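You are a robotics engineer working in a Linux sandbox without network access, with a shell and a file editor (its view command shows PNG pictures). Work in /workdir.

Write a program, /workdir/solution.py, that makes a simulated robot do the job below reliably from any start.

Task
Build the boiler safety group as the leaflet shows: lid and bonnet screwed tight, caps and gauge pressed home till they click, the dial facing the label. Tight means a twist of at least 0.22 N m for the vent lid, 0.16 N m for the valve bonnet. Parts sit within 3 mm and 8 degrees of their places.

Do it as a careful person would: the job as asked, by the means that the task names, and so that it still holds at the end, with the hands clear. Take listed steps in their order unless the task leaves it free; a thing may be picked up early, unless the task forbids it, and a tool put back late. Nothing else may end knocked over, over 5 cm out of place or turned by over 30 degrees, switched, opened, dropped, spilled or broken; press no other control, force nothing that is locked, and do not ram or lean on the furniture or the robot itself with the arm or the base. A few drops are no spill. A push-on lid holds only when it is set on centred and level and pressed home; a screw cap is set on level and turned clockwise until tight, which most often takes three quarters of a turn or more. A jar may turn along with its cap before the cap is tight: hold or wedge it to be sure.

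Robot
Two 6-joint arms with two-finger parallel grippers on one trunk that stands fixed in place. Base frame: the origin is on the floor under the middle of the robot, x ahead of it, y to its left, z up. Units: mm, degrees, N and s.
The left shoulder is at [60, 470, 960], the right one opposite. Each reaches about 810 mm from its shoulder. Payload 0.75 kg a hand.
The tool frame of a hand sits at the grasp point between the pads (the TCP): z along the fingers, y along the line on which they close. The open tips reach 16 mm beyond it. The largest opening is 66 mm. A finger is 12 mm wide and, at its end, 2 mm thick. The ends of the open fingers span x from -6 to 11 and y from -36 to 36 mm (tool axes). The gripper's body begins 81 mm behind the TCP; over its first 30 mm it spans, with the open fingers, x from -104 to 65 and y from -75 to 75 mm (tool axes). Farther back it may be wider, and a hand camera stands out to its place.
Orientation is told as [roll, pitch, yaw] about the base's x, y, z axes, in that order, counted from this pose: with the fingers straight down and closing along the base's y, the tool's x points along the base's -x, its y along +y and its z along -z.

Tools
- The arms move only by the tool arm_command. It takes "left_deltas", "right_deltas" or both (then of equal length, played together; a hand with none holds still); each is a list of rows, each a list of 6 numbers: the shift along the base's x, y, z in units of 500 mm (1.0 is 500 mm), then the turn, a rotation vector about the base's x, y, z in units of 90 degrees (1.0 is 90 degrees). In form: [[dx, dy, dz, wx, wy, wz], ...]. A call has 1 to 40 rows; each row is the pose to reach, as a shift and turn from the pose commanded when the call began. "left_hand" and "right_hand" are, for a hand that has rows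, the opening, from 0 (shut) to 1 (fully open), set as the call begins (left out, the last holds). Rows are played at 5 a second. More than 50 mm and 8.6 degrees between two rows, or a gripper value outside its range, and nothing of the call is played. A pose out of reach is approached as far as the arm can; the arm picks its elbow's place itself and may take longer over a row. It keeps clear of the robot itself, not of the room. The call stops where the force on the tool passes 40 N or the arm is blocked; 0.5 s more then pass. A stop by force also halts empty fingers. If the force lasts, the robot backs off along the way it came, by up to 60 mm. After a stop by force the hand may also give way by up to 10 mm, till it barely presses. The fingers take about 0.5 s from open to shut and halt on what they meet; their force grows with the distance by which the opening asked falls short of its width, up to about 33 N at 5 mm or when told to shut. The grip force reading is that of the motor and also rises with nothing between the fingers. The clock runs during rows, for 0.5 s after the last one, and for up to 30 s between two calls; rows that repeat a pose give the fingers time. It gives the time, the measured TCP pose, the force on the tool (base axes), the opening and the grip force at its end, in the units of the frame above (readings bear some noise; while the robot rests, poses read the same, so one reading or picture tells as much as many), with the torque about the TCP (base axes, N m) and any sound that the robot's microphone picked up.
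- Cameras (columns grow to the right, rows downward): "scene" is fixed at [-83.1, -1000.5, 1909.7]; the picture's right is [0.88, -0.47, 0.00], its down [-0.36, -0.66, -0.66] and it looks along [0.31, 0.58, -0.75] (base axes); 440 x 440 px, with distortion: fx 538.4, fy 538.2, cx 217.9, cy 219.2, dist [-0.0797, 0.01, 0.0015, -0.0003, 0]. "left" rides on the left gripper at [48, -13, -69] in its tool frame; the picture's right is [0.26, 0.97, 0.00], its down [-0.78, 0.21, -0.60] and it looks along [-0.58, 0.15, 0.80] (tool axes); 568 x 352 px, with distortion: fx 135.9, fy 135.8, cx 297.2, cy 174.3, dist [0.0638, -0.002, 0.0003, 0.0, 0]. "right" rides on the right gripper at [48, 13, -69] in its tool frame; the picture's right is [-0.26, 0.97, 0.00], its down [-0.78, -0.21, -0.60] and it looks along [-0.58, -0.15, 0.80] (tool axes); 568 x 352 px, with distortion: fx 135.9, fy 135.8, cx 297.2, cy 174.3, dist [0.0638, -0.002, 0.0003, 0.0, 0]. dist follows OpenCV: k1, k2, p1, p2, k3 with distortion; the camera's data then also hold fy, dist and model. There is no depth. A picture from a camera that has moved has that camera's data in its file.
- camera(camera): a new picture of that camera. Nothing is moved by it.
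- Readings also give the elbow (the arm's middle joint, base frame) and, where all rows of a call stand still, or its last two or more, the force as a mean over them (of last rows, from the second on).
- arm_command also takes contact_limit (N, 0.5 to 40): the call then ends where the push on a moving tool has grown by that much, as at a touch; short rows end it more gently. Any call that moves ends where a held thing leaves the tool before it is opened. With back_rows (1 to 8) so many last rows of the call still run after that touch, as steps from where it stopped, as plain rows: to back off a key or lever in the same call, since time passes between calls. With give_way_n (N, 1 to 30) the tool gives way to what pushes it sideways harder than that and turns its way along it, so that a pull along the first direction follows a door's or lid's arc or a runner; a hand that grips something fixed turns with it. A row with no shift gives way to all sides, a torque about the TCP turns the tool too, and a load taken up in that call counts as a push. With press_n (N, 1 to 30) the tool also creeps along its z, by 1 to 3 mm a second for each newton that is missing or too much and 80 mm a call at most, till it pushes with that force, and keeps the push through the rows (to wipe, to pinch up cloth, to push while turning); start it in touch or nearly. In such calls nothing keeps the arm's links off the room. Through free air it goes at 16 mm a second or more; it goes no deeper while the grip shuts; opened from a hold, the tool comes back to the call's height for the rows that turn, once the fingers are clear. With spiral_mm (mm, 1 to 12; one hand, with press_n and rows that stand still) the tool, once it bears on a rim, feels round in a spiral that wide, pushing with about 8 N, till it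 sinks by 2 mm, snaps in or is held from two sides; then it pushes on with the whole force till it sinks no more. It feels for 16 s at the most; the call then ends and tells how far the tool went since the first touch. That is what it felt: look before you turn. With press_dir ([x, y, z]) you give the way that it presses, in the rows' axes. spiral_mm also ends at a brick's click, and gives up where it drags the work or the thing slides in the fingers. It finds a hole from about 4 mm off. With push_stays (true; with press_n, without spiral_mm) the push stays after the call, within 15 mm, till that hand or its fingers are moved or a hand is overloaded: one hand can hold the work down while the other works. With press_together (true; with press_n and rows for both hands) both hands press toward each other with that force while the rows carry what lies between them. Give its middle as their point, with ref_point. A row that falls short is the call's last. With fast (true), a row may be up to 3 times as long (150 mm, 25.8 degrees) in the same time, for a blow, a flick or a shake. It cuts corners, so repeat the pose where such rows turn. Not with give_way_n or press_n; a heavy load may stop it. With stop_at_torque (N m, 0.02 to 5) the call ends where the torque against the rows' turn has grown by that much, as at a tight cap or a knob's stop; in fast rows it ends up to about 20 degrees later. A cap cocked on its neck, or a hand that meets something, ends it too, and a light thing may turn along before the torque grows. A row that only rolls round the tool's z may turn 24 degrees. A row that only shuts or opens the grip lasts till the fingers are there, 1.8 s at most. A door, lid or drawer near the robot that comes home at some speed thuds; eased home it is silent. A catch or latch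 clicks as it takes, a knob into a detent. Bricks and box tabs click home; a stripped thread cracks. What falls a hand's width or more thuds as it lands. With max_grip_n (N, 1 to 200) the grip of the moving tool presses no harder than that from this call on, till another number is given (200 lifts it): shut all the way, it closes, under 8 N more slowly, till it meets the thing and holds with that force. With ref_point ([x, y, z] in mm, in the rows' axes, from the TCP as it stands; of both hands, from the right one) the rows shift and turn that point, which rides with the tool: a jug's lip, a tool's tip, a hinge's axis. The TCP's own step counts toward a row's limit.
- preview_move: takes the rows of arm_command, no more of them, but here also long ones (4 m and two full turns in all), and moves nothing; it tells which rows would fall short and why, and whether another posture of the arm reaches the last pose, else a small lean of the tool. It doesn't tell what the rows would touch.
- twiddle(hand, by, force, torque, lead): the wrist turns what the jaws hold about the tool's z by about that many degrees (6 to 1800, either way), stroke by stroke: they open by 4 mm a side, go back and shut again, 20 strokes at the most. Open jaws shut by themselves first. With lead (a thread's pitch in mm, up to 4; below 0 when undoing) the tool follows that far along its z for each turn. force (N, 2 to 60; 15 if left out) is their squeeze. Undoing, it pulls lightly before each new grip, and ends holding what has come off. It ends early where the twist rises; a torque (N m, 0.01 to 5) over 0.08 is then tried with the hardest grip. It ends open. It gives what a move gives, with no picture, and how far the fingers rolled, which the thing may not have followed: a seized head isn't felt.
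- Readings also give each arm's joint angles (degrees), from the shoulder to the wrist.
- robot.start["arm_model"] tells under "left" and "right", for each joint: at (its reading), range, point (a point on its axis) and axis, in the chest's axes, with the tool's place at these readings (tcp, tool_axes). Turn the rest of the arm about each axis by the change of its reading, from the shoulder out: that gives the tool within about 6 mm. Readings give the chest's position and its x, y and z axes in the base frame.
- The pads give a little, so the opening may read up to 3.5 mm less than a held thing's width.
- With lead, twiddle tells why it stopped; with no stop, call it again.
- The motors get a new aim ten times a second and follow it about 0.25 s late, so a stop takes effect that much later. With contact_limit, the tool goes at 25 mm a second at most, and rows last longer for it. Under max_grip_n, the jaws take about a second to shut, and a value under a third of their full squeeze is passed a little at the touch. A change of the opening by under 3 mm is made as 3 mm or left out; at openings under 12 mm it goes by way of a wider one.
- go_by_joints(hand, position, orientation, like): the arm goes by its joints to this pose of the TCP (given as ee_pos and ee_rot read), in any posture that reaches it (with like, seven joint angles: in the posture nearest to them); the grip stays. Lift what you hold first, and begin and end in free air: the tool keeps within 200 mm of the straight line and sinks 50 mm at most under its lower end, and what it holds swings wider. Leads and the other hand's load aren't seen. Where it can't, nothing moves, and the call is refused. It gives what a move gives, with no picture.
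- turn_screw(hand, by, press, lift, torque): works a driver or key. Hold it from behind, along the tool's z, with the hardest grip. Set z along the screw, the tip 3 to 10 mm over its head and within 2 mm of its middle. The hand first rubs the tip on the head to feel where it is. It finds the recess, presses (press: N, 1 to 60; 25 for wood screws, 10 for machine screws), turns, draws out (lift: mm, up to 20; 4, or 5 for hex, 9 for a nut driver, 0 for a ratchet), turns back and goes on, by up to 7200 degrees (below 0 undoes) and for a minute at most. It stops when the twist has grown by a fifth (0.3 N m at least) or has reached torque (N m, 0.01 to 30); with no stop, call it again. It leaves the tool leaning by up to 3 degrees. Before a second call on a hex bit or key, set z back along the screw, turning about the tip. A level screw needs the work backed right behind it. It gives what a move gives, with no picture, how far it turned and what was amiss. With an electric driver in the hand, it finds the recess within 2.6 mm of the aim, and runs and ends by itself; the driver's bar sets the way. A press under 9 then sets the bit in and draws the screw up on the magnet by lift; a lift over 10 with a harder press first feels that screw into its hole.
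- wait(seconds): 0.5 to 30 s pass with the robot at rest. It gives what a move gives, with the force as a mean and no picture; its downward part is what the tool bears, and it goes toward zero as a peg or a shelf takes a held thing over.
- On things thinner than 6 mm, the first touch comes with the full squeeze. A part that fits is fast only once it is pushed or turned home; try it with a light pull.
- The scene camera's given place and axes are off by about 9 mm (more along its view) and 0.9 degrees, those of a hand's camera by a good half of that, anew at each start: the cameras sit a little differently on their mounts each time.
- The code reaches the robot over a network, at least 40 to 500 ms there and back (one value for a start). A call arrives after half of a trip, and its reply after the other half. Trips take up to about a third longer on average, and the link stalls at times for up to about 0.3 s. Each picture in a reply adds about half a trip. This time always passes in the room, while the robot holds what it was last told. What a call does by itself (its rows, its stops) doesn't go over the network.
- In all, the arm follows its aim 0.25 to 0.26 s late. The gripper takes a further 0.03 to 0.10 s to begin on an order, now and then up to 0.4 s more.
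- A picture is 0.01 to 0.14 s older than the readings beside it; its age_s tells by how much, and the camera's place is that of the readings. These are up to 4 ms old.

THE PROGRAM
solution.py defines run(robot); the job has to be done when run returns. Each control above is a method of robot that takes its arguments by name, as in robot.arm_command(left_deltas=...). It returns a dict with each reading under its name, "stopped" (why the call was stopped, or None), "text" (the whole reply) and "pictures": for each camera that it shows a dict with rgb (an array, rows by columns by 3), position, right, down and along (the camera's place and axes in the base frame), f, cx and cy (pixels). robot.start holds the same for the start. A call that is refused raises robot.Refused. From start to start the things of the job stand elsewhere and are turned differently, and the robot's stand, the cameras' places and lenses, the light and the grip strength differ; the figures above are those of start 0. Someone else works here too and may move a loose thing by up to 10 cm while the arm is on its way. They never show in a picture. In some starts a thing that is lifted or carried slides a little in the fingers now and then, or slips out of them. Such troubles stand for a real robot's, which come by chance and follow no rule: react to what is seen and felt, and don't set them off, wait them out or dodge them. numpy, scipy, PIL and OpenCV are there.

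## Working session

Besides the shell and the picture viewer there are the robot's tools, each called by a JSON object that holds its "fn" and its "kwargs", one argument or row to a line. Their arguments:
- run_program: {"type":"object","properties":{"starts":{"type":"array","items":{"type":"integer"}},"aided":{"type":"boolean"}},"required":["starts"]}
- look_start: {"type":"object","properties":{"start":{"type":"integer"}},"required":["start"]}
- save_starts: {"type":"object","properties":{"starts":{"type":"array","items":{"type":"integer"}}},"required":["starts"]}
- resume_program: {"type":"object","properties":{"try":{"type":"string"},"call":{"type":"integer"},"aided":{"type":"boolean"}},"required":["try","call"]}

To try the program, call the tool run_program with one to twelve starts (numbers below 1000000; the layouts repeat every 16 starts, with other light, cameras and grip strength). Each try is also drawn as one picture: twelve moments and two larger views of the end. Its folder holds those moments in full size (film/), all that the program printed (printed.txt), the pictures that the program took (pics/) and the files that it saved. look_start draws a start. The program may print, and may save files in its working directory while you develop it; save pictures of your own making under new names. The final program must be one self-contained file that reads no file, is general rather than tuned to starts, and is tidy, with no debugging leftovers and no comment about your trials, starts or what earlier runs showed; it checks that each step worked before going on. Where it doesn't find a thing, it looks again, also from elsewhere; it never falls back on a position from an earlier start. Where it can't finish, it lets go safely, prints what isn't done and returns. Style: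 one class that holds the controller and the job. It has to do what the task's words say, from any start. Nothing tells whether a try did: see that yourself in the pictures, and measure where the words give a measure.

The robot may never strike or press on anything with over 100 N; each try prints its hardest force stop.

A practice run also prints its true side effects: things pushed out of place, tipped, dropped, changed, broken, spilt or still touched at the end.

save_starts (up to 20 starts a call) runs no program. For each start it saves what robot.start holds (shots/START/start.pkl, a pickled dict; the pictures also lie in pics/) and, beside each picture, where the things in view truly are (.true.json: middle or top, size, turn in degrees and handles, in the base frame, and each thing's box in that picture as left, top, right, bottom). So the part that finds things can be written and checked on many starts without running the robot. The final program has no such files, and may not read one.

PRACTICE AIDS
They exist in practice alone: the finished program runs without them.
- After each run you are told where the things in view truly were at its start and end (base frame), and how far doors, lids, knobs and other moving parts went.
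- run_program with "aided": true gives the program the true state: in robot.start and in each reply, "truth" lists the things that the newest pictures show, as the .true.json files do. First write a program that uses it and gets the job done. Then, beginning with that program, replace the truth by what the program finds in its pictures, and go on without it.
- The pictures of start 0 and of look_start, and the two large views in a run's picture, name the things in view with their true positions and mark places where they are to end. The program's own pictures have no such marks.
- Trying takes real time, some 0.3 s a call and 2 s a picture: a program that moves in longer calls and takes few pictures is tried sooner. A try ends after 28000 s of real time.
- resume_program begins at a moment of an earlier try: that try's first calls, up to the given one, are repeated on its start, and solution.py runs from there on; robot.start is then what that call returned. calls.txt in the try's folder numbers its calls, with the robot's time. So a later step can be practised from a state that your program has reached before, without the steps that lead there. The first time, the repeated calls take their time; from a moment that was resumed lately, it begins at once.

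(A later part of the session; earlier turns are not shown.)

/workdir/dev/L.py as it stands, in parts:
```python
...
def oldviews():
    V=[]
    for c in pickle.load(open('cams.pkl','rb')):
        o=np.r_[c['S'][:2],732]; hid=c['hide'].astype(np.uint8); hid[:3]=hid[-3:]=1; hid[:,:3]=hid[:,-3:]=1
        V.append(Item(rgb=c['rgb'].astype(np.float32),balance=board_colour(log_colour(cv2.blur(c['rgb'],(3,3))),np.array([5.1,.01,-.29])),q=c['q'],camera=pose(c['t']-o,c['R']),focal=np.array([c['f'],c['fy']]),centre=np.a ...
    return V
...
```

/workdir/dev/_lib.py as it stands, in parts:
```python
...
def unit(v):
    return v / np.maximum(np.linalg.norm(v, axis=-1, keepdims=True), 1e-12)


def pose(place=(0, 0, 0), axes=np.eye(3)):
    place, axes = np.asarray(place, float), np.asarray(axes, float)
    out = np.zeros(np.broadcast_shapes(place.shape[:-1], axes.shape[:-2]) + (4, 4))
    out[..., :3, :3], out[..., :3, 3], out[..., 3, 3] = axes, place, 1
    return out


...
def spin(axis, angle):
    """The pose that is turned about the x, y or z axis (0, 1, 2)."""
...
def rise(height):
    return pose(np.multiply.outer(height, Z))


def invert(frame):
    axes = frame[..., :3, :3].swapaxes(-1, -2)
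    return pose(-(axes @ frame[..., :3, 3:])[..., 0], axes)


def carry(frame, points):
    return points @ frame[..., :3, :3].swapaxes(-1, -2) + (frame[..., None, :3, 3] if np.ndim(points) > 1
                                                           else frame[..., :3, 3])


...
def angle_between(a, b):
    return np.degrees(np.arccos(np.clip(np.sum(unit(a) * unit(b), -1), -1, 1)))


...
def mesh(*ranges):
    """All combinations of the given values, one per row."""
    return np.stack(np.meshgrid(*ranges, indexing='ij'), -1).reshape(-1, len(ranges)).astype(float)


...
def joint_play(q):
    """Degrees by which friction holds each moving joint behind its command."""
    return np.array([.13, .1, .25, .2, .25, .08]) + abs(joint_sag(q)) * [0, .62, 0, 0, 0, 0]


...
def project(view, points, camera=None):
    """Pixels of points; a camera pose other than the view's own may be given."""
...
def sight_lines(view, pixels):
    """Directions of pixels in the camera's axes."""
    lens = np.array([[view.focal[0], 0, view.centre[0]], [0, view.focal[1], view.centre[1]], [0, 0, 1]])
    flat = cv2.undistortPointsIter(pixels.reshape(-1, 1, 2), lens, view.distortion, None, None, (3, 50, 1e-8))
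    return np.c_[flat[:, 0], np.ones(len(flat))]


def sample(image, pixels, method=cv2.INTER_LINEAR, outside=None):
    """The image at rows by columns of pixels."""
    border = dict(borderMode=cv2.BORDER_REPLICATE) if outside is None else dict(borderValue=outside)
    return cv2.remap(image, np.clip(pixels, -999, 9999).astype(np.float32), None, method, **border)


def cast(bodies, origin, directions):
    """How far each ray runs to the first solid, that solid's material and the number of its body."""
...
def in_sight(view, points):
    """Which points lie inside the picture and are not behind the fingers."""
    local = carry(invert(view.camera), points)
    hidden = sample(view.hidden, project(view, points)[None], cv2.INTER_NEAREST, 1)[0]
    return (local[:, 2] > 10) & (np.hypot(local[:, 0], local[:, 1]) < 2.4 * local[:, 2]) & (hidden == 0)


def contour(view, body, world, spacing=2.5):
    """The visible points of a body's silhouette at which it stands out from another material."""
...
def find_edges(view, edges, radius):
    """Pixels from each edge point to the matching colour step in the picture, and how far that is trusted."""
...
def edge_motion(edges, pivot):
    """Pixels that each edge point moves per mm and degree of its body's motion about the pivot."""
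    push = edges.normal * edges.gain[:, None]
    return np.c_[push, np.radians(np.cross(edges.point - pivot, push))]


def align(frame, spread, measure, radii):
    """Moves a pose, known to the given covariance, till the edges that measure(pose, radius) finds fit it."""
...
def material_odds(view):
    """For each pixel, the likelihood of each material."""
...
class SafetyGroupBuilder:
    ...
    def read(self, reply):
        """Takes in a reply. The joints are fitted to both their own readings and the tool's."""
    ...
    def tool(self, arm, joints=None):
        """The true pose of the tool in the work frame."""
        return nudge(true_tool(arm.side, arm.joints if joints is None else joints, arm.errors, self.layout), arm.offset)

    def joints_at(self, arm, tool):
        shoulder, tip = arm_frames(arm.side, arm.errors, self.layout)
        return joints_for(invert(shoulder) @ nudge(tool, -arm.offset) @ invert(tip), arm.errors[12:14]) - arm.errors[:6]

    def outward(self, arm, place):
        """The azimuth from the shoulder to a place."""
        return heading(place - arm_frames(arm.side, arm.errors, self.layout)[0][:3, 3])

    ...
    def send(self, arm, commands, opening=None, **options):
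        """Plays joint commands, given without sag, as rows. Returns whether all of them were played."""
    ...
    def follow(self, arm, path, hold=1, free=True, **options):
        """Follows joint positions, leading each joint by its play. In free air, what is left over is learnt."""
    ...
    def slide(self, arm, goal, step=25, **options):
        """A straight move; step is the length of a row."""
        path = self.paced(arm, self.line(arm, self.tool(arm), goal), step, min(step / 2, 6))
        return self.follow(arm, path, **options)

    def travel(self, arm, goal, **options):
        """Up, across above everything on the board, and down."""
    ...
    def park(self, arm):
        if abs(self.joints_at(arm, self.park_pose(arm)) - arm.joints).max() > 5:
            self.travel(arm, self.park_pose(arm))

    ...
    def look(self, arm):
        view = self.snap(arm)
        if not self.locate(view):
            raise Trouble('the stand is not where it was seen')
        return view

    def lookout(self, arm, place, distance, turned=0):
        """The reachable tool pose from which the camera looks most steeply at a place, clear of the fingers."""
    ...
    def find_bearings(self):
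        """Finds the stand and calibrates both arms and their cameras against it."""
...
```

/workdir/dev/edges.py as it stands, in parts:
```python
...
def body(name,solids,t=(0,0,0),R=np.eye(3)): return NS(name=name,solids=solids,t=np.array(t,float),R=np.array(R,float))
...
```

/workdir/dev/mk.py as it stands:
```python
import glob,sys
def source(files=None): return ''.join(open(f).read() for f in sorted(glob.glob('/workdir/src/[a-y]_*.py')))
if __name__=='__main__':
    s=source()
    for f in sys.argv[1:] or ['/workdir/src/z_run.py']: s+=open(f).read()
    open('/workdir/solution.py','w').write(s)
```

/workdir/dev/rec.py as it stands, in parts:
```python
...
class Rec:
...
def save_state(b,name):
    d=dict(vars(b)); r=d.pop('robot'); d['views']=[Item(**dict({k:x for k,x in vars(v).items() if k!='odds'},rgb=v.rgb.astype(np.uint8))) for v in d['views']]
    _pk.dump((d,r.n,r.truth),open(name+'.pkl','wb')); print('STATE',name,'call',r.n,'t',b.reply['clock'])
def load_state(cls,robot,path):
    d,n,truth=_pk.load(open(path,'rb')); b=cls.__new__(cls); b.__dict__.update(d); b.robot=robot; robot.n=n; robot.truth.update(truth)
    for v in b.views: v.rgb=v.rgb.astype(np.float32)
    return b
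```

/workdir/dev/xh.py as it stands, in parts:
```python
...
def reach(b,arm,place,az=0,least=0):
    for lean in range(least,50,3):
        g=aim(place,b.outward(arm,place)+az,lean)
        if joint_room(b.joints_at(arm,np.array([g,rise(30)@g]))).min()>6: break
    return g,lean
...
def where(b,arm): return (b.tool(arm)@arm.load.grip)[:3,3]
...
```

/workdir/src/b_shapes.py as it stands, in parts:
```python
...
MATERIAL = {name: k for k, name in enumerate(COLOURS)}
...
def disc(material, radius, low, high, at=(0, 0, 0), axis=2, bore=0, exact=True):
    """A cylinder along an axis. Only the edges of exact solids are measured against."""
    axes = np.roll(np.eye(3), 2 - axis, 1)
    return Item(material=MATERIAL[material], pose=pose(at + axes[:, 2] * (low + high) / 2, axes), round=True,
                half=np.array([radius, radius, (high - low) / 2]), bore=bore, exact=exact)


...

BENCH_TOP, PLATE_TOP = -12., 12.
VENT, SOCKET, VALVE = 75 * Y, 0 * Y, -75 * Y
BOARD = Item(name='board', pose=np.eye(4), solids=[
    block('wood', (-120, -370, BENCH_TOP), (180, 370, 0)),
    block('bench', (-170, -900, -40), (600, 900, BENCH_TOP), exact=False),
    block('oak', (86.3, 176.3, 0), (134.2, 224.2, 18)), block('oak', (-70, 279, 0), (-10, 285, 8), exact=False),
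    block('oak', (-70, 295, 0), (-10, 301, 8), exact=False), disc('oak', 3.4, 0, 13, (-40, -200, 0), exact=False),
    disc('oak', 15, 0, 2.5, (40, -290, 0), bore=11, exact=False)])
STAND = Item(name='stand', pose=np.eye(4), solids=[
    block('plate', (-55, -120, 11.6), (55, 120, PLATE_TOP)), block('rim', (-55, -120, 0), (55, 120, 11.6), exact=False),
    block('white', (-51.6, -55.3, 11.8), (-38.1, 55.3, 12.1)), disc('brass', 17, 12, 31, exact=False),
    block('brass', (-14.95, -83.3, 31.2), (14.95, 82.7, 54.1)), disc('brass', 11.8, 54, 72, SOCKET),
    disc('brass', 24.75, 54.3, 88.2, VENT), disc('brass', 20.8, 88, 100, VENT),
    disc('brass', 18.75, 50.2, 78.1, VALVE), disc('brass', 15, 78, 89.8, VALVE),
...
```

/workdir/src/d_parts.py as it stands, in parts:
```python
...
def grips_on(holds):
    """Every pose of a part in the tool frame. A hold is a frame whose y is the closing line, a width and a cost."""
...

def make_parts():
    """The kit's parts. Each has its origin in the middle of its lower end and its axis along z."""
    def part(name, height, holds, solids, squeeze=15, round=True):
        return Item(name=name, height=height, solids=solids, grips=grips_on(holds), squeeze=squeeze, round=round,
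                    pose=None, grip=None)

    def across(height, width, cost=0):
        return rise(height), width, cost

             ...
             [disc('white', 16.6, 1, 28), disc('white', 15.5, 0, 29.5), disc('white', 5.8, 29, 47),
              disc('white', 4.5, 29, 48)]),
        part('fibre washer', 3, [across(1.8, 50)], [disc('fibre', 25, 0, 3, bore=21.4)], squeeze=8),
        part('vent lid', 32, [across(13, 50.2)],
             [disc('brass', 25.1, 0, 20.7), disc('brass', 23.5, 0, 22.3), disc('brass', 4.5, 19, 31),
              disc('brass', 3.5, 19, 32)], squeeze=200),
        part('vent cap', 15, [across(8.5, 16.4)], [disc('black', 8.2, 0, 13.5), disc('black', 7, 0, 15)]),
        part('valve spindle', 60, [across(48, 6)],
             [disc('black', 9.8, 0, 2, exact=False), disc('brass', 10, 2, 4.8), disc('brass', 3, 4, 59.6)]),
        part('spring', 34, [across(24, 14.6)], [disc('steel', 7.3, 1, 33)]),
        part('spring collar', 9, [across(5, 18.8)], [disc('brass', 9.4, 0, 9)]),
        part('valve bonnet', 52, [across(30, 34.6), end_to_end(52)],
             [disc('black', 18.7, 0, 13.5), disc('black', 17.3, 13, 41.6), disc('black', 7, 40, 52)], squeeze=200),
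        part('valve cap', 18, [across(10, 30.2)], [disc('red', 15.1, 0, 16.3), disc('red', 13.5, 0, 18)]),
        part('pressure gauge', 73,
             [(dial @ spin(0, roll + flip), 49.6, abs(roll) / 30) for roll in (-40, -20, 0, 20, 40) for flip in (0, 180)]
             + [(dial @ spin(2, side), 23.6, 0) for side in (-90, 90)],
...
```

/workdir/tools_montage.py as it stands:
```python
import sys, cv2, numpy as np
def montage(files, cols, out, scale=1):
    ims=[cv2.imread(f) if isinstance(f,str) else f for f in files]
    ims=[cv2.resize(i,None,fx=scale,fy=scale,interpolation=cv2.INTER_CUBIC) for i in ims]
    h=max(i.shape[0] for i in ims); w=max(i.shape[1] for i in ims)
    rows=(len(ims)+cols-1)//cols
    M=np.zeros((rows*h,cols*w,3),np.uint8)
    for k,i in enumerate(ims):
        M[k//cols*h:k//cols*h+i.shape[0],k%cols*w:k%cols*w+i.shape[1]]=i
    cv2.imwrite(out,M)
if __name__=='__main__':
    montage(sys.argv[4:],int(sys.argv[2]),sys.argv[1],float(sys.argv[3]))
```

View /workdir/v/a.png

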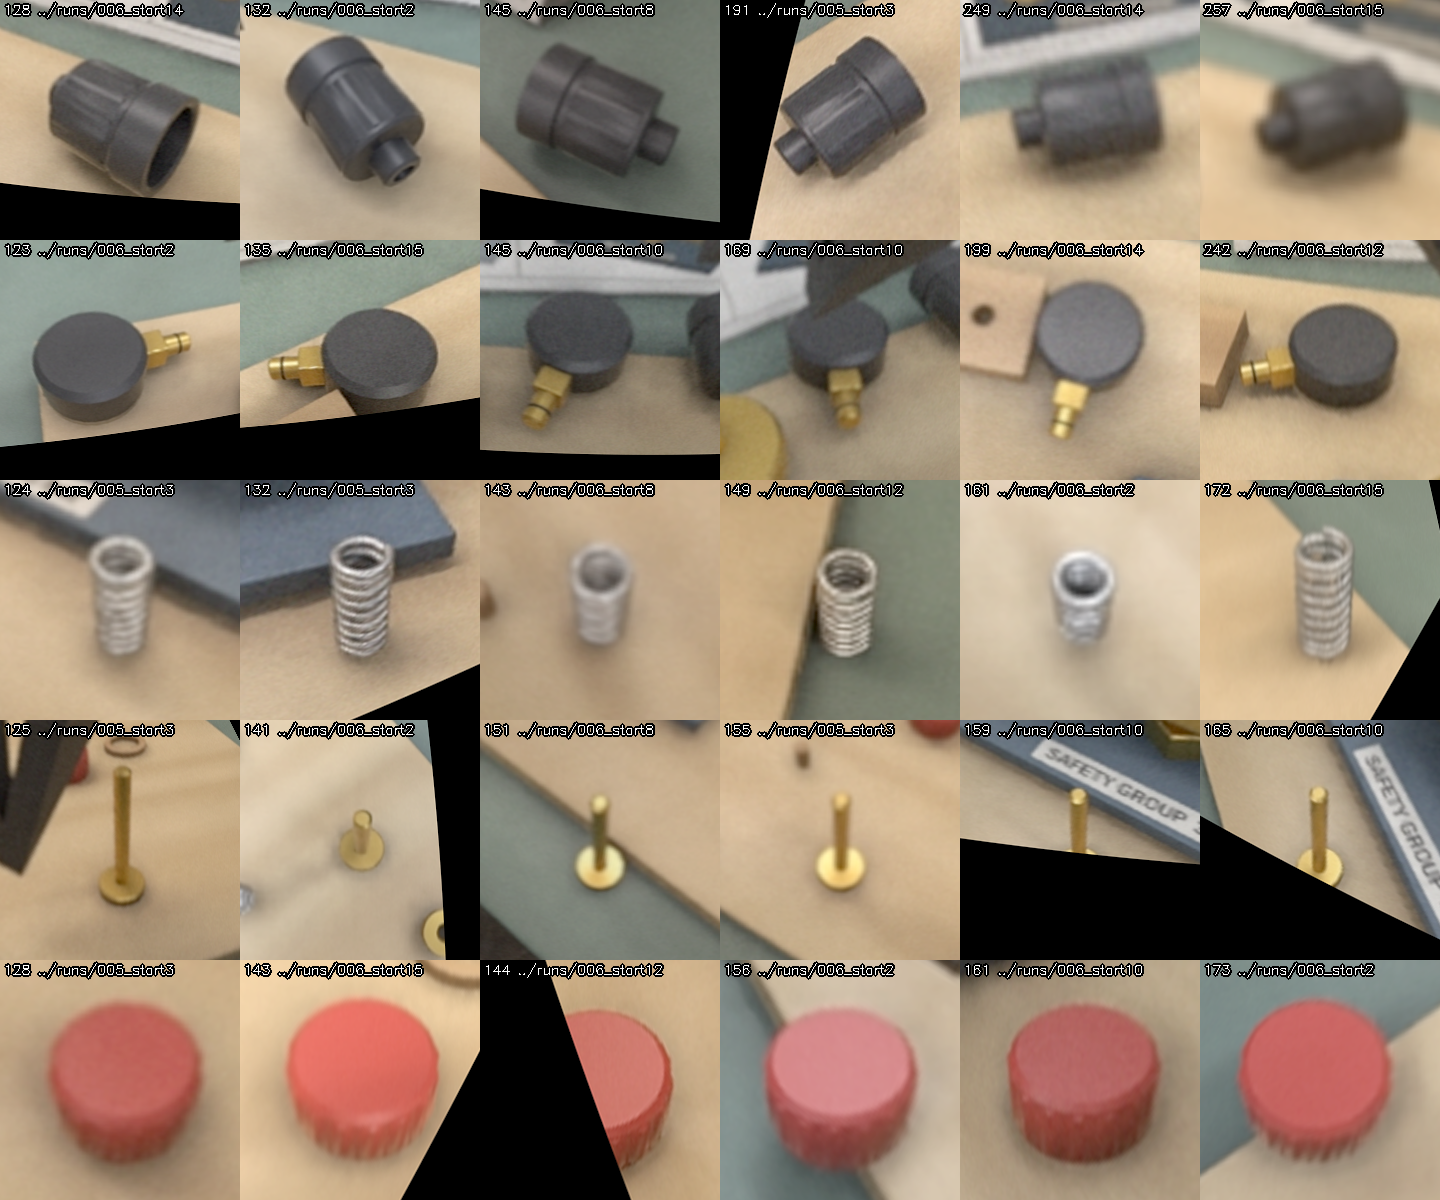

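```bash
cd /workdir/dev; cat > x3.py <<'E'

def run(robot):
    r=Rec(robot); b=load_state(SafetyGroupBuilder,r,'/workdir/runs/011_start11/s0.pkl'); b.read(robot.start); rng=np.random.default_rng(0); out={}
    for arm,P in ((b.arms[1],np.array([0,-75,150.])),(b.arms[0],np.array([-100,75,150.]))):
        g0,_=reach(b,arm,P,least=25); b.travel(arm,rise(20)@g0)
        for trial in range(5):
          for S in ('slide','integral','ilc','dither','half','circle'):
            g=pose(np.r_[rng.uniform(-6,6,2),0])@g0; b.slide(arm,rise(14)@pose(np.r_[rng.uniform(-4,4,2),0])@g,step=10); b.slide(arm,g,step=6); E=[]; off=np.zeros(3)
            err=lambda G:(G-b.tool(arm))[:3,3]
            for i in range(4):
                e=err(g); E.append(np.hypot(*e[:2]))
                if S=='slide': b.slide(arm,g,step=4)
                if S=='integral':
                    c=arm.joints+arm.play+b.joints_at(arm,pose(e*[1,1,.3])@b.tool(arm))-arm.joints; b.send(arm,np.array([c,c]))
                if S=='half':
                    d=b.joints_at(arm,pose(e*[1,1,0])@b.tool(arm))-arm.joints; band=joint_play(arm.joints)
                    c=arm.joints+d+np.where(abs(d)>.05,np.sign(d)*band*.7,arm.play); b.send(arm,np.array([c,c]))
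                if S=='ilc':
                    off+=e*(.7 if i else 0); G=pose(off)@g; path=b.joints_at(arm,rise(np.array([5,9,9,6,3,1,0.]))@G); b.follow(arm,path)
                if S=='dither':
                    off+=e*(.8 if i else 0); q=b.joints_at(arm,pose(off)@g); band=joint_play(q)+.35
                    b.send(arm,q+np.outer(np.repeat([1.3,-1.15,1,-.85,.7,-.55,.4,-.25,0],2),band))
                if S=='circle':
                    off+=e*(.7 if i else 0); G=pose(off)@g; a=np.radians(b.outward(arm,P)+90); side=np.array([np.cos(a),np.sin(a),0])
                    path=b.joints_at(arm,pose(np.outer([.5,1,1,.66,.33,.1,0.],8*Z+6*side))@G); b.follow(arm,path)
            e=err(g); E.append(np.hypot(*e[:2])); z=e[2]; T=b.tool(arm); b.slide(arm,rise(-4)@T,step=2); d=err(T)
            out.setdefault((arm.side,S),[]).append(E+[z,np.hypot(*d[:2]),d[2]])
        b.park(arm)
    for k,v in out.items(): v=np.array(v); print(k,'rms',np.sqrt((v**2).mean(0)),'best',v[:,:5].min(1),'dz',v[:,-1].round(1))
E
python mk.py rec.py xh.py x3.py
```

```text
(no output)
```

{"fn": "resume_program", "kwargs": {
  "try": "011_start11",
  "call": 20,
  "aided": true
}}

```text
start 11: the program crashed; ended at 83 s after 25 calls; force stops 0; side effects: none; picture: runs/020_start11/film.png
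truly, at the start (base frame, mm): float middle [473.0, 259.0, 756.0], turned 105.0 degrees; fibre washer middle [533.0, 310.0, 741.0], turned -90.0 degrees; valve spindle middle [458.0, -281.0, 762.0], turned 94.0 degrees; spring middle [644.0, -341.0, 749.0], turned 52.0 degrees; spring collar middle [488.0, -79.0, 736.0], turned 59.0 degrees; vent lid middle [691.0, 344.0, 748.0], turned -55.0 degrees; vent cap middle [619.0, 303.0, 739.0], turned 126.0 degrees; valve bonnet middle [705.0, -204.0, 750.0], turned -11.0 degrees; valve cap middle [434.0, -153.0, 729.0], turned -60.0 degrees; pressure gauge middle [719.0, 210.0, 768.0], turned 59.0 degrees; safety group stand middle [573.0, 20.0, 782.0], turned -90.0 degrees; safety group kit board middle [603.0, 20.0, 735.0], turned -90.0 degrees
truly, at the end (base frame, mm): float middle [473.0, 259.0, 756.0], turned 105.0 degrees; fibre washer middle [533.0, 310.0, 741.0], turned -90.0 degrees; valve spindle middle [458.0, -281.0, 762.0], turned 94.0 degrees; spring middle [644.0, -341.0, 749.0], turned 52.0 degrees; spring collar middle [488.0, -79.0, 736.0], turned 59.0 degrees; vent lid middle [691.0, 344.0, 748.0], turned -55.0 degrees; vent cap middle [619.0, 303.0, 739.0], turned 126.0 degrees; valve bonnet middle [705.0, -204.0, 750.0], turned -11.0 degrees; valve cap middle [434.0, -153.0, 729.0], turned -60.0 degrees; pressure gauge middle [719.0, 210.0, 768.0], turned 59.0 degrees; safety group stand middle [573.0, 20.0, 782.0], turned -90.0 degrees; safety group kit board middle [603.0, 20.0, 735.0], turned -90.0 degrees; leaflet middle [900.0, 111.0, 853.0], turned -93.0 degrees
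Traceback (most recent call last):
  File "solution.py", line 1128, in run
    b.send(arm,q+np.outer(np.repeat([1.3,-1.15,1,-.85,.7,-.55,.4,-.25,0],2),band))
    ~~~~~~^^^^^^^^^^^^^^^^^^^^^^^^^^^^^^^^^^^^^^^^^^^^^^^^^^^^^^^^^^^^^^^^^^^^^^^^
  File "solution.py", line 680, in send
    self.read(self.robot.arm_command(**options))
              ~~~~~~~~~~~~~~~~~~~~~~^^^^^^^^^^^
  File "solution.py", line 986, in call
    r=getattr(s.r,name)(**k); s.n+=1; s.keep(name,k,r); return r
Refused: row 3 steps farther than a row can; nothing moved
```

```bash
cd /workdir/dev; python - <<'E'
s=open('x3.py').read()
s=s.replace("b.send(arm,q+np.outer(np.repeat([1.3,-1.15,1,-.85,.7,-.55,.4,-.25,0],2),band))","b.send(arm,q+np.outer(np.repeat([1.1,-1,.9,-.8,.7,-.6,.5,-.3,0],2),band),fast=True)")
open('x3.py','w').write(s)
E
python mk.py rec.py xh.py x3.py
```

```text
(no output)
```

{"fn": "resume_program", "kwargs": {
  "try": "011_start11",
  "call": 20,
  "aided": true
}}

```text
start 11: the program ran to its end; ended at 867 s after 424 calls; force stops 0; side effects: none; picture: runs/021_start11/film.png
truly, at the start (base frame, mm): float middle [473.0, 259.0, 756.0], turned 105.0 degrees; fibre washer middle [533.0, 310.0, 741.0], turned -90.0 degrees; valve spindle middle [458.0, -281.0, 762.0], turned 94.0 degrees; spring middle [644.0, -341.0, 749.0], turned 52.0 degrees; spring collar middle [488.0, -79.0, 736.0], turned 59.0 degrees; vent lid middle [691.0, 344.0, 748.0], turned -55.0 degrees; vent cap middle [619.0, 303.0, 739.0], turned 126.0 degrees; valve bonnet middle [705.0, -204.0, 750.0], turned -11.0 degrees; valve cap middle [434.0, -153.0, 729.0], turned -60.0 degrees; pressure gauge middle [719.0, 210.0, 768.0], turned 59.0 degrees; safety group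 stand middle [573.0, 20.0, 782.0], turned -90.0 degrees; safety group kit board middle [603.0, 20.0, 735.0], turned -90.0 degrees
truly, at the end (base frame, mm): float middle [473.0, 259.0, 756.0], turned 105.0 degrees; fibre washer middle [533.0, 310.0, 741.0], turned -90.0 degrees; valve spindle middle [458.0, -281.0, 762.0], turned 94.0 degrees; spring middle [644.0, -341.0, 749.0], turned 52.0 degrees; spring collar middle [488.0, -79.0, 736.0], turned 59.0 degrees; vent lid middle [691.0, 344.0, 748.0], turned -55.0 degrees; vent cap middle [619.0, 303.0, 739.0], turned 126.0 degrees; valve bonnet middle [705.0, -204.0, 750.0], turned -11.0 degrees; valve cap middle [434.0, -153.0, 729.0], turned -60.0 degrees; pressure gauge middle [719.0, 210.0, 768.0], turned 59.0 degrees
('right', 'slide') rms [2.14 0.84 1.15 1.5  1.66 2.44 0.88 6.58] best [1.02 0.25 0.33 0.76 0.19] dz [4.6 7.7 4.4 8.2 7. ]
('right', 'integral') rms [2.06 1.48 1.35 1.34 0.92 3.41 1.31 6.38] best [0.04 1.36 0.91 0.58 0.25] dz [4.8 6.7 5.6 6.4 8. ]
('right', 'ilc') rms [1.9  1.07 2.13 3.13 4.47 1.87 0.71 4.52] best [0.46 0.41 0.92 1.03 1.7 ] dz [2.1 3.4 3.2 3.6 8. ]
('right', 'dither') rms [1.72 2.33 1.82 1.69 1.15 1.59 1.09 6.46] best [0.75 0.59 1.05 0.84 0.54] dz [2.8 9.8 5.2 4.9 7.3]
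('right', 'half') rms [1.59 0.67 1.33 1.45 1.51 2.65 1.13 6.11] best [0.57 0.61 0.61 0.93 0.55] dz [4.2 2.4 3.8 8.8 8.5]
('right', 'circle') rms [2.44 1.47 1.66 1.03 1.6  2.27 0.58 4.  ] best [0.79 0.8  1.06 0.44 0.17] dz [2.8 1.9 0.  4.5 7. ]
('left', 'slide') rms [1.66 1.19 1.51 1.64 1.43 0.32 1.2  3.64] best [0.34 0.83 0.32 0.43 1.19] dz [5.9 2.1 3.3 3.2 2.4]
('left', 'integral') rms [2.15 0.76 1.02 0.98 1.13 1.89 0.96 3.1 ] best [0.31 0.53 0.84 1.13 0.12] dz [3.8 1.1 3.1 2.6 4. ]
('left', 'ilc') rms [2.19 1.45 2.38 2.08 2.77 1.06 0.81 3.48] best [1.98 0.55 0.8  0.43 0.97] dz [2.5 3.8 4.5 2.7 3.4]
('left', 'dither') rms [2.16 1.98 1.22 1.43 1.87 1.76 1.27 3.35] best [0.52 0.51 0.73 0.44 1.03] dz [4.2 4.9 1.  3.1 1.9]
('left', 'half') rms [2.03 1.11 1.09 0.96 0.92 2.2  1.15 3.2 ] best [0.62 0.87 0.6  1.13 0.31] dz [4.1 2.7 3.4 2.7 3. ]
('left', 'circle') rms [1.24 1.79 1.71 1.23 0.91 1.31 0.51 3.28] best [0.67 0.64 0.14 0.96 0.22] dz [2.3 3.9 2.3 3.8 3.7]
```

```bash
cd /workdir/dev; cat > ../src/e_find.py <<'E'
# --------------------------------------------------------------------------------------------- finding parts

def material_shares(view, known):
    """For each material, how surely each pixel shows it in front of the known bodies."""
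    odds, eye = material_odds(view), view.camera[:3, 3]
    rays = view.rays.reshape(-1, 3) @ view.camera[:3, :3].T
    expected = cast(known, eye, rays)[1].reshape(view.rays.shape[:2])
    behind = odds['wood'] + odds['bench']
    for name, k in MATERIAL.items():
        behind += odds[name] * cv2.resize(cv2.dilate(np.float32(expected == k), np.ones((3, 3))), behind.shape[::-1])
    names = ('brass', 'white', 'black', 'red', 'fibre', 'steel')
    rivals = 2 * behind + .15 * sum(odds[name] for name in names)
    return {MATERIAL[name]: odds[name] / (.85 * odds[name] + rivals) * (1 - view.hidden) for name in names}


def patches(view, material):
    """The middle and the area (square mm) of each patch of a material within the workspace."""
    _, _, stats, middles = cv2.connectedComponentsWithStats(np.uint8(view.shares[material] > .5))
    if len(stats) < 2:
        return []
    eye, local = view.camera[:3, 3], sight_lines(view, middles[1:])
    rays = local @ view.camera[:3, :3].T
    depth = (10 - eye[2]) / np.minimum(rays[:, 2], -1e-3)
    places = eye + depth[:, None] * rays
    areas = stats[1:, cv2.CC_STAT_AREA] * depth ** 2 / view.focal.prod() / np.linalg.norm(local, axis=1)
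    keep = (np.all((places[:, :2] > WORKSPACE[0]) & (places[:, :2] < WORKSPACE[1]), 1) & (unit(rays)[:, 2] < -.45)
            & (stats[1:, cv2.CC_STAT_AREA] > 8))
    return list(zip(places[keep], areas[keep]))


def floor_at(places):
    """The height of the bench, the board or the stand's plate."""
    x, y = places[..., 0], places[..., 1]
    return np.where((abs(x) < 55) & (abs(y) < 120), PLATE_TOP, np.where((abs(x - 30) < 150) & (abs(y) < 370), 0, BENCH_TOP))


def resting(part, tilt, yaw, place):
    """The poses in which a part rests with its middle over a place."""
    frames = spin(2, yaw) @ spin(1, tilt) @ rise(-part.height / 2)
    lift = floor_at(place) - carry(frames, part.hull)[..., 2].min(-1)
    return pose(np.stack(np.broadcast_arrays(place[0], place[1], lift), -1)) @ frames


def match(view, part, frames, reach):
    """Slides a part's silhouette in each pose over the picture. Returns the best score and that pose, moved there."""
    eye, middle = view.camera[:3, 3], carry(frames, part.height / 2 * Z).mean(0)
    ahead = unit(middle - eye)
    right = unit(np.cross(ahead, Z + .01 * X))
    step, axes = part.size / 17, np.array([np.cross(ahead, right), right])
    spare = int(reach / step) + 1
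    window, inner = (middle + mesh(*[np.arange(-n, n + 1)] * 2).reshape(2 * n + 1, -1, 2) * step @ axes
                     for n in (22 + spare, 22))
    pixels = project(view, window)
    shares = {solid.material: sample(view.shares[solid.material], pixels, outside=0) for solid in part.solids}
    back = invert(frames)
    rays = (inner - eye).reshape(-1, 3) @ back[:, :3, :3].swapaxes(1, 2)
    origins = np.broadcast_to(carry(back, eye)[:, None], rays.shape)
    drawn = cast([Item(pose=np.eye(4), solids=part.solids)], origins, rays)[1].reshape(-1, 45, 45)
    margin = np.ones((2 * int(np.clip(3.5 / step, 2, 4)) + 1,) * 2)
    best = (-1, None)
    for frame, labels in zip(frames, drawn):
        inside = np.float32(labels != MATERIAL['room'])
        ring = cv2.dilate(inside, margin) - inside
        score = sum(cv2.matchTemplate(share, (labels == k) / inside.sum() - ring / ring.sum(), cv2.TM_CCORR)
                    for k, share in shares.items())
        if score.max() > best[0]:
            ray = middle + (np.array(np.unravel_index(score.argmax(), score.shape)) - spare) * step @ axes - eye
            best = score.max(), pose(eye + ray * (middle[2] - eye[2]) / ray[2] - middle) @ frame
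    return best


def recognise(view, part, place):
    """How well, and in which resting pose, a part fits the picture near a place."""
    eye, found = view.camera[:3, 3], []
    for tilt in part.tilts:
        yaws = np.arange(0, 360 if tilt % 180 or not part.round else 1, 15.)
        middle = place
        for _ in range(2):
            height = carry(resting(part, tilt, 0, middle), part.height / 2 * Z)[2]
            middle = eye + (place - eye) * (height - eye[2]) / (place[2] - eye[2])
        score, frame = match(view, part, resting(part, tilt, yaws, middle), .5 * part.size)
        found.append((score, frame))
    return max(found, key=lambda pair: pair[0])


def sightings_of(view, part):
    """Scores and poses of everything in a picture that might be the part."""
    return [recognise(view, part, place) for place, area in patches(view, part.solids[0].material)
            if .25 < area / part.area < 3]


def fit_body(body, views, world, spread, radii=(5, 3, 2)):
    """Moves a body till its edges fit the pictures. The spread is that of a turn about its origin."""
    def measure(frame, radius):
        body.pose, found = frame, []
        for view in views:
            edges = contour(view, body, world, 1.5)
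            found.append((edge_motion(edges, frame[:3, 3]), *find_edges(view, edges, radius)))
        return map(np.concatenate, zip(*found))
    fit = align(body.pose, spread, measure, radii)
    body.pose = fit.pose
    return fit


E
python - <<'E'
import re
s=open('/workdir/src/d_parts.py').read()
s=s.replace('''    def part(name, height, holds, solids, squeeze=15, round=True):
        return Item(name=name, height=height, solids=solids, grips=grips_on(holds), squeeze=squeeze, round=round,
                    pose=None, grip=None)
''','''    def part(name, height, area, tilts, holds, solids, squeeze=15, round=True):
        hull = np.vstack([corners(solid) for solid in solids])
        return Item(name=name, height=height, area=area, tilts=tilts, solids=solids, grips=grips_on(holds), hull=hull,
                    size=np.linalg.norm(hull - height / 2 * Z, axis=1).max(), squeeze=squeeze, round=round,
                    pose=None, grip=None)
''')
for n,a,t in (('float',1200,'(0, 90)'),('fibre washer',550,'(0,)'),('vent lid',2000,'(0, 90)'),('vent cap',280,'(0, 90)'),('valve spindle',450,'(0, 97)'),('spring',450,'(0, 90)'),('spring collar',300,'(0, 90)'),('valve bonnet',1600,'(0, 93)'),('valve cap',800,'(0, 90)'),('pressure gauge',1900,'(0, 90, -90)')):
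    s=re.sub(r"part\('%s', (\d+),"%n,r"part('%s', \1, %d, %s,"%(n,a,t),s)
s=s.replace("[disc('black', 9.8, 0, 2, exact=False), disc('brass', 10, 2, 4.8), disc('brass', 3, 4, 59.6)]","[disc('brass', 10, 2, 4.8), disc('brass', 3, 4, 59.6), disc('black', 9.8, 0, 2, exact=False)]")
s=s.replace('''def make_parts():''','''def corners(solid):
    """Points that span a solid."""
    ring = spin(2, np.arange(0, 360, 30.))[:, :3, 0] if solid.round else mesh([-1, 1], [-1, 1], [0])
    return carry(solid.pose, np.vstack([ring - Z, ring + Z]) * solid.half)


def make_parts():''')
open('/workdir/src/d_parts.py','w').write(s)
s=open('/workdir/src/b_shapes.py').read()
s=s.replace("BENCH_TOP, PLATE_TOP = -12., 12.\n","BENCH_TOP, PLATE_TOP = -12., 12.\nWORKSPACE = np.array([[-200, -560], [235, 560]])\n")
open('/workdir/src/b_shapes.py','w').write(s)
E
cat > f1.py <<'E'
from L import *
V=oldviews(); parts=make_parts()
def prep(v):
    h,w=v.hidden.shape; v.rays=sight_lines(v,mesh(np.arange(.5,h,2),np.arange(.5,w,2))[:,::-1].copy()).reshape(h//2,w//2,3)
    v.shares=material_shares(v,[BOARD,STAND])
if __name__=='__main__':
    ims=[]
    for v in [V[i] for i in (30,58,100,140)]:
        t=time.time(); prep(v); print(time.time()-t)
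        col={'brass':(0,200,255),'white':(255,255,255),'black':(255,0,0),'red':(0,0,255),'fibre':(255,0,255),'steel':(0,255,0)}
        im=sum(v.shares[MATERIAL[n]][...,None]*np.array(c) for n,c in col.items()).clip(0,255).astype(np.uint8)
        ims.append(np.hstack([v.rgb[...,::-1].astype(np.uint8),im])[::-1,::-1])
    cv2.imwrite('/workdir/v/a.png',np.vstack(ims))
E
python f1.py
```

```text
0.40384578704833984
0.256805419921875
0.25537753105163574
0.2556264400482178
```

View /workdir/v/a.png

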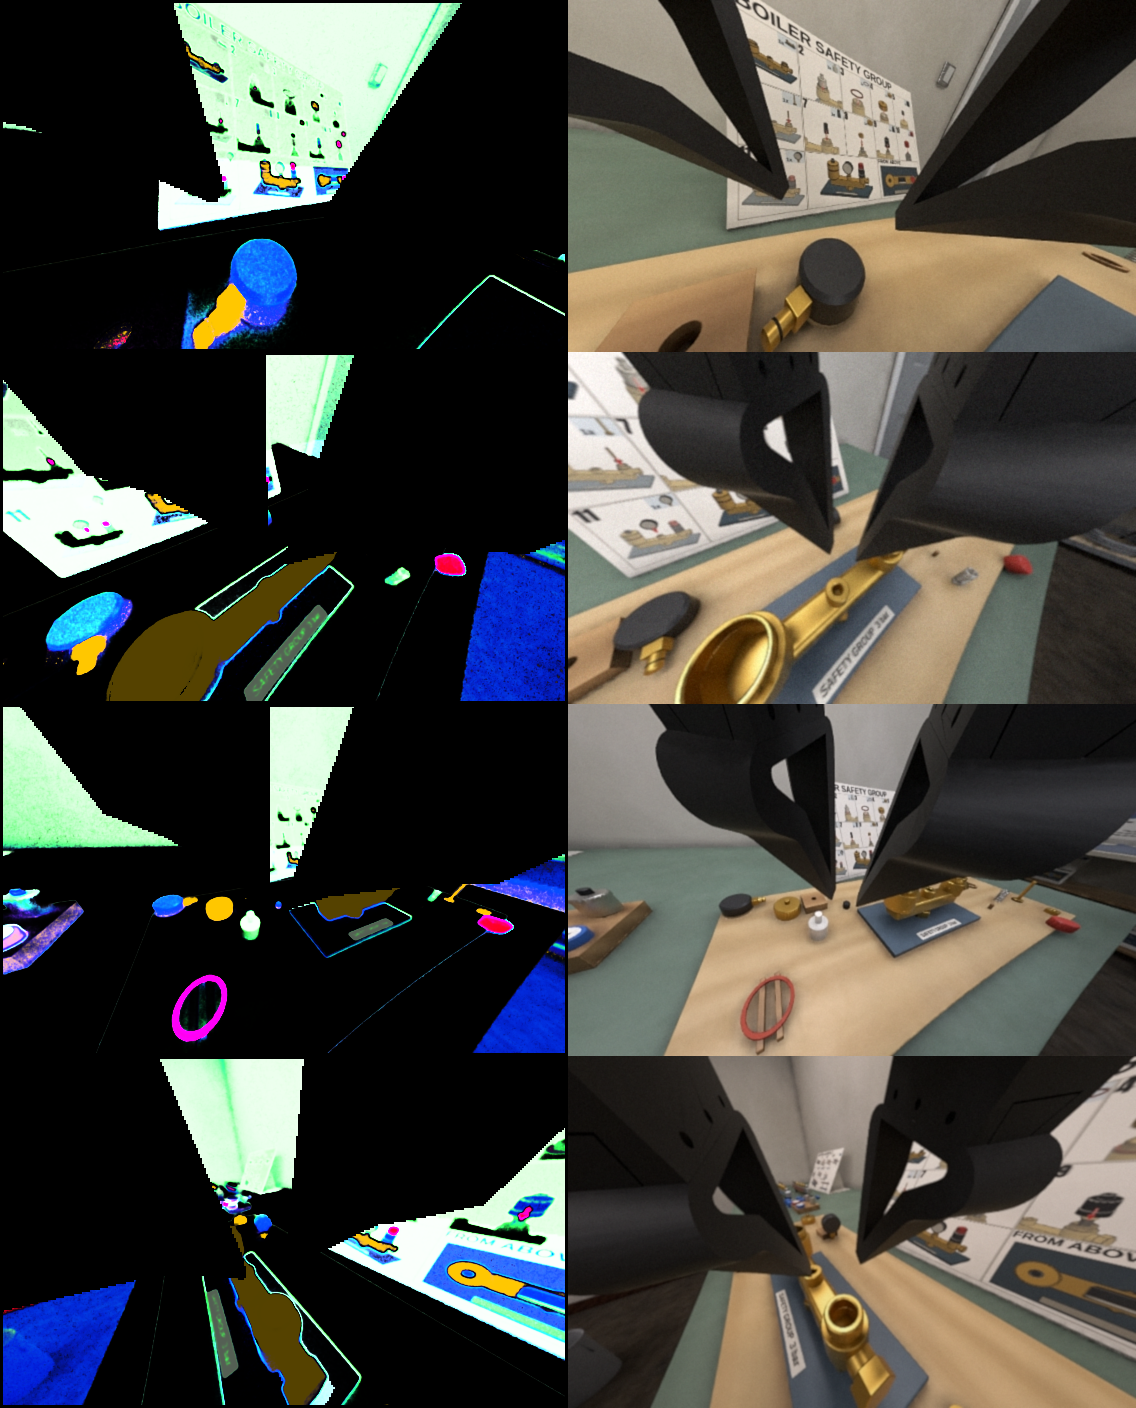

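```bash
cd /workdir/dev; cat > f2.py <<'E'
from f1 import *
rows=[]; t0=time.time()
for i,v in list(enumerate(V))[::2]:
    prep(v)
    for p in parts:
        t=v.truth.get(p.name)
        if t is None: continue
        P=np.array(t['centre'])-v.origin; vis=in_sight(v,P+mesh([-20,20],[-20,20],[0])).all(); D=np.linalg.norm(P-v.camera[:3,3]); steep=unit(P-v.camera[:3,3])[2]<-.5
        S=sightings_of(v,p); good=0;err=np.nan;tilt=0; bad=0; where=None
        for s,f in S:
            c=carry(f,p.height/2*Z); e=np.linalg.norm((c-P)[:2])
            if e<15:
                if s>good: good=s;err=e;tilt=angle_between(f[:3,2],Z)
            elif s>bad: bad=s; where=c
        rows.append((p.name,i,vis and steep,D,good,err,tilt,t['tilt'],bad,where))
print(time.time()-t0)
pickle.dump(rows,open('rows.pkl','wb'))
for p in parts:
    R=[r for r in rows if r[0]==p.name]; G=[r for r in R if r[2] and r[3]<420]
    print(p.name,len(G),'good',np.percentile([r[4] for r in G],[0,10,25,50,100]),'err',np.nanpercentile([r[5] for r in G],[50,90,100]),'wrong tilt',sum(abs(r[6]-r[7])>40 for r in G if r[4]>0),'bad',np.sort([r[8] for r in R])[-5:])
E
python f2.py
```

```text
87.00507974624634
float 12 good [0.67 0.69 0.76 0.79 0.87] err [2.81 4.78 5.76] wrong tilt 0 bad [0.56 0.57 0.57 0.58 0.61]
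fibre washer 11 good [0.5  0.54 0.57 0.6  0.7 ] err [ 3.69  7.03 10.44] wrong tilt 0 bad [0.24 0.24 0.24 0.3  0.46]
vent lid 17 good [0.73 0.86 0.89 0.9  0.92] err [1.84 2.97 4.31] wrong tilt 0 bad [0.34 0.36 0.45 0.51 0.77]
vent cap 11 good [0.57 0.57 0.61 0.72 0.81] err [1.18 2.05 2.12] wrong tilt 7 bad [0.47 0.47 0.52 0.53 0.54]
valve spindle 11 good [0.   0.55 0.73 0.78 0.92] err [1.41 2.68 2.69] wrong tilt 0 bad [0.53 0.53 0.53 0.59 0.59]
spring 15 good [0.57 0.6  0.63 0.7  0.8 ] err [ 2.06  4.22 11.89] wrong tilt 1 bad [0.48 0.49 0.52 0.6  0.65]
spring collar 17 good [0.   0.34 0.62 0.82 0.91] err [1.32 4.04 4.23] wrong tilt 3 bad [0.69 0.69 0.71 0.71 0.78]
valve bonnet 19 good [0.   0.64 0.71 0.77 0.84] err [ 2.44 11.07 12.07] wrong tilt 1 bad [0.69 0.69 0.7  0.7  0.72]
valve cap 13 good [0.   0.68 0.71 0.76 0.83] err [ 2.11  8.94 12.6 ] wrong tilt 7 bad [0.1  0.23 0.29 0.34 0.5 ]
pressure gauge 20 good [0.   0.51 0.61 0.69 0.84] err [1.52 3.78 4.01] wrong tilt 0 bad [0.69 0.69 0.69 0.73 0.77]
```

```bash
cd /workdir/dev; python - <<'E'
s=open('/workdir/src/e_find.py').read()
a=s.index('def patches'); b=s.index('def fit_body')
s=s[:a]+'''def patches(view, material):
    """The middle and the area (square mm) of each patch of a material within the workspace."""
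    _, _, stats, middles = cv2.connectedComponentsWithStats(np.uint8(view.shares[material] > .5))
    eye, local = view.camera[:3, 3], sight_lines(view, np.nan_to_num(middles))
    rays = local @ view.camera[:3, :3].T
    depth = (10 - eye[2]) / np.minimum(rays[:, 2], -1e-3)
    places = eye + depth[:, None] * rays
    areas = stats[:, cv2.CC_STAT_AREA] * depth ** 2 / view.focal.prod() / np.linalg.norm(local, axis=1)
    keep = np.all((places[:, :2] > WORKSPACE[0]) & (places[:, :2] < WORKSPACE[1]), 1) & (unit(rays)[:, 2] < -.5)
    keep &= stats[:, cv2.CC_STAT_AREA] > 8
    return list(zip(places[keep], areas[keep]))


def floor_at(places):
    """The height of the bench, the board or the stand's plate."""
    x, y = places[..., 0], places[..., 1]
    return np.select([(abs(x) < 55) & (abs(y) < 120), (abs(x - 30) < 150) & (abs(y) < 370)], [PLATE_TOP, 0], BENCH_TOP)


def on_step(place, radius):
    """Whether the floor within a radius of a place is uneven."""
    around = place + radius * spin(2, np.arange(0, 360, 30.))[:, :3, 0]
    return np.ptp(cast([BOARD, Item(pose=STAND.pose, solids=STAND.solids[:1])], around * [1, 1, 0] + 50 * Z, -Z)[0]) > 1


def silhouette_scores(view, part, frames, middles):
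    """How well a part, turned about its middle as each frame says, covers its own colours at each of the middles."""
    eye, centre = view.camera[:3, 3], middles.mean(0)
    ahead = unit(centre - eye)
    right = unit(np.cross(ahead, Z + .01 * X))
    step, axes = part.size / 17, np.array([np.cross(ahead, right), right])
    shifts = (middles - eye) @ axes.T / ((middles - eye) @ ahead)[:, None] * np.linalg.norm(centre - eye) / step
    spare = int(abs(shifts).max()) + 2
    window, inner = (centre + mesh(*[np.arange(-n, n + 1)] * 2).reshape(2 * n + 1, -1, 2) * step @ axes
                     for n in (22 + spare, 22))
    shares = {solid.material: sample(view.shares[solid.material], project(view, window), outside=0)
              for solid in part.solids if solid.exact}
    back = invert(pose(centre) @ frames)
    rays = (inner - eye).reshape(-1, 3) @ back[:, :3, :3].swapaxes(1, 2)
    origins = np.broadcast_to(carry(back, eye)[:, None], rays.shape)
    drawn = cast([Item(pose=np.eye(4), solids=part.solids)], origins, rays)[1].reshape(-1, 45, 45)
    margin, scores = np.ones((2 * int(np.clip(3.5 / step, 2, 4)) + 1,) * 2), []
    for labels in drawn:
        inside = np.float32(labels != MATERIAL['room'])
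        ring = cv2.dilate(inside, margin) - inside
        weights = {k: np.float32(labels == k) * (3 if k == MATERIAL['brass'] else 1) for k in shares}
        total = sum(weight.sum() for weight in weights.values())
        score = sum(cv2.matchTemplate(share, weights[k] / total - ring / ring.sum(), cv2.TM_CCORR)
                    for k, share in shares.items())
        scores.append(sample(score, shifts[None, :, ::-1] + spare)[0])
    return np.array(scores)


def recognise(views, part, place):
    """The score and the pose with which a part, resting near a place, fits the pictures best."""
    found, span = [], np.linspace(-1, 1, 23) * (.5 * part.size + 8)
    for tilt in part.tilts + (30,) * int(part.height < 20 and on_step(place, part.size)):
        frames = spin(2, np.arange(0, 360 if tilt or not part.round else 1, 15.)) @ spin(1, tilt) @ rise(-part.height / 2)
        middles = mesh(place[0] + span, place[1] + span, np.arange(-9, 12.1, 3))
        doubt = .005 * abs(middles[:, 2]) + .015 * (tilt != 0)
        middles[:, 2] += floor_at(middles) - carry(frames[0], part.hull)[:, 2].min()
        scores = np.mean([silhouette_scores(view, part, frames, middles) for view in views], 0) - doubt
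        i, j = np.unravel_index(scores.argmax(), scores.shape)
        found.append((scores[i, j], pose(middles[j]) @ frames[i]))
    return max(found, key=lambda pair: pair[0])


def clear_views(views, place, radius, others):
    """The views that show a place with nothing else in the way, the nearest and steepest first."""
    def clear(view):
        eye = view.camera[:3, 3]
        reach, _, body = cast(others, eye, place - eye)
        return (in_sight(view, place + mesh([-radius, radius], [-radius, radius], [0])).all()
                and unit(place - eye)[2] < -.45 and (body[0] < 0 or reach[0] > 1 + radius / np.linalg.norm(place - eye)))
    return sorted(filter(clear, views), key=lambda view: np.sum((view.camera[:3, 3] - place) ** 2 * [2, 2, 1]))


def candidates(views, part, others):
    """Scores and poses of everything in the pictures that might be the part, the best first."""
    places, found = [], []
    spots = [(np.linalg.norm(place - view.camera[:3, 3]), place) for view in views
             for place, area in patches(view, part.solids[0].material) if .3 < area / part.area < 3]
    for _, place in sorted(spots, key=lambda pair: pair[0]):
        if all(np.linalg.norm(place - other) > .5 * part.size + 10 for other in places):
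            shown = clear_views(views, place, .6 * part.size, others)[:3]
            if shown:
                places.append(place)
                score, frame = recognise(shown, part, place)
                found.append((score - .1 * (len(shown) < 2), frame))
    return sorted(found, key=lambda pair: -pair[0])


'''+s[b:]
open('/workdir/src/e_find.py','w').write(s)
E
cat > x4.py <<'E'

def run(robot):
    r=Rec(robot); b=SafetyGroupBuilder(r); b.find_bearings(); save_state(b,'s0'); V=list(b.views)
    for arm in b.arms:
        for x,y,d,turned in ((-120,400,260,0),(-120,120,260,0),(130,60,260,0),(150,250,260,0),(120,450,260,0)):
            b.travel(arm,b.lookout(arm,np.array([x,arm.sign*y,0]),d,turned)); V.append(b.look(arm))
        b.park(arm)
    b.views=V; save_state(b,'s1')
E
python mk.py rec.py xh.py x4.py
```

```text
(no output)
```

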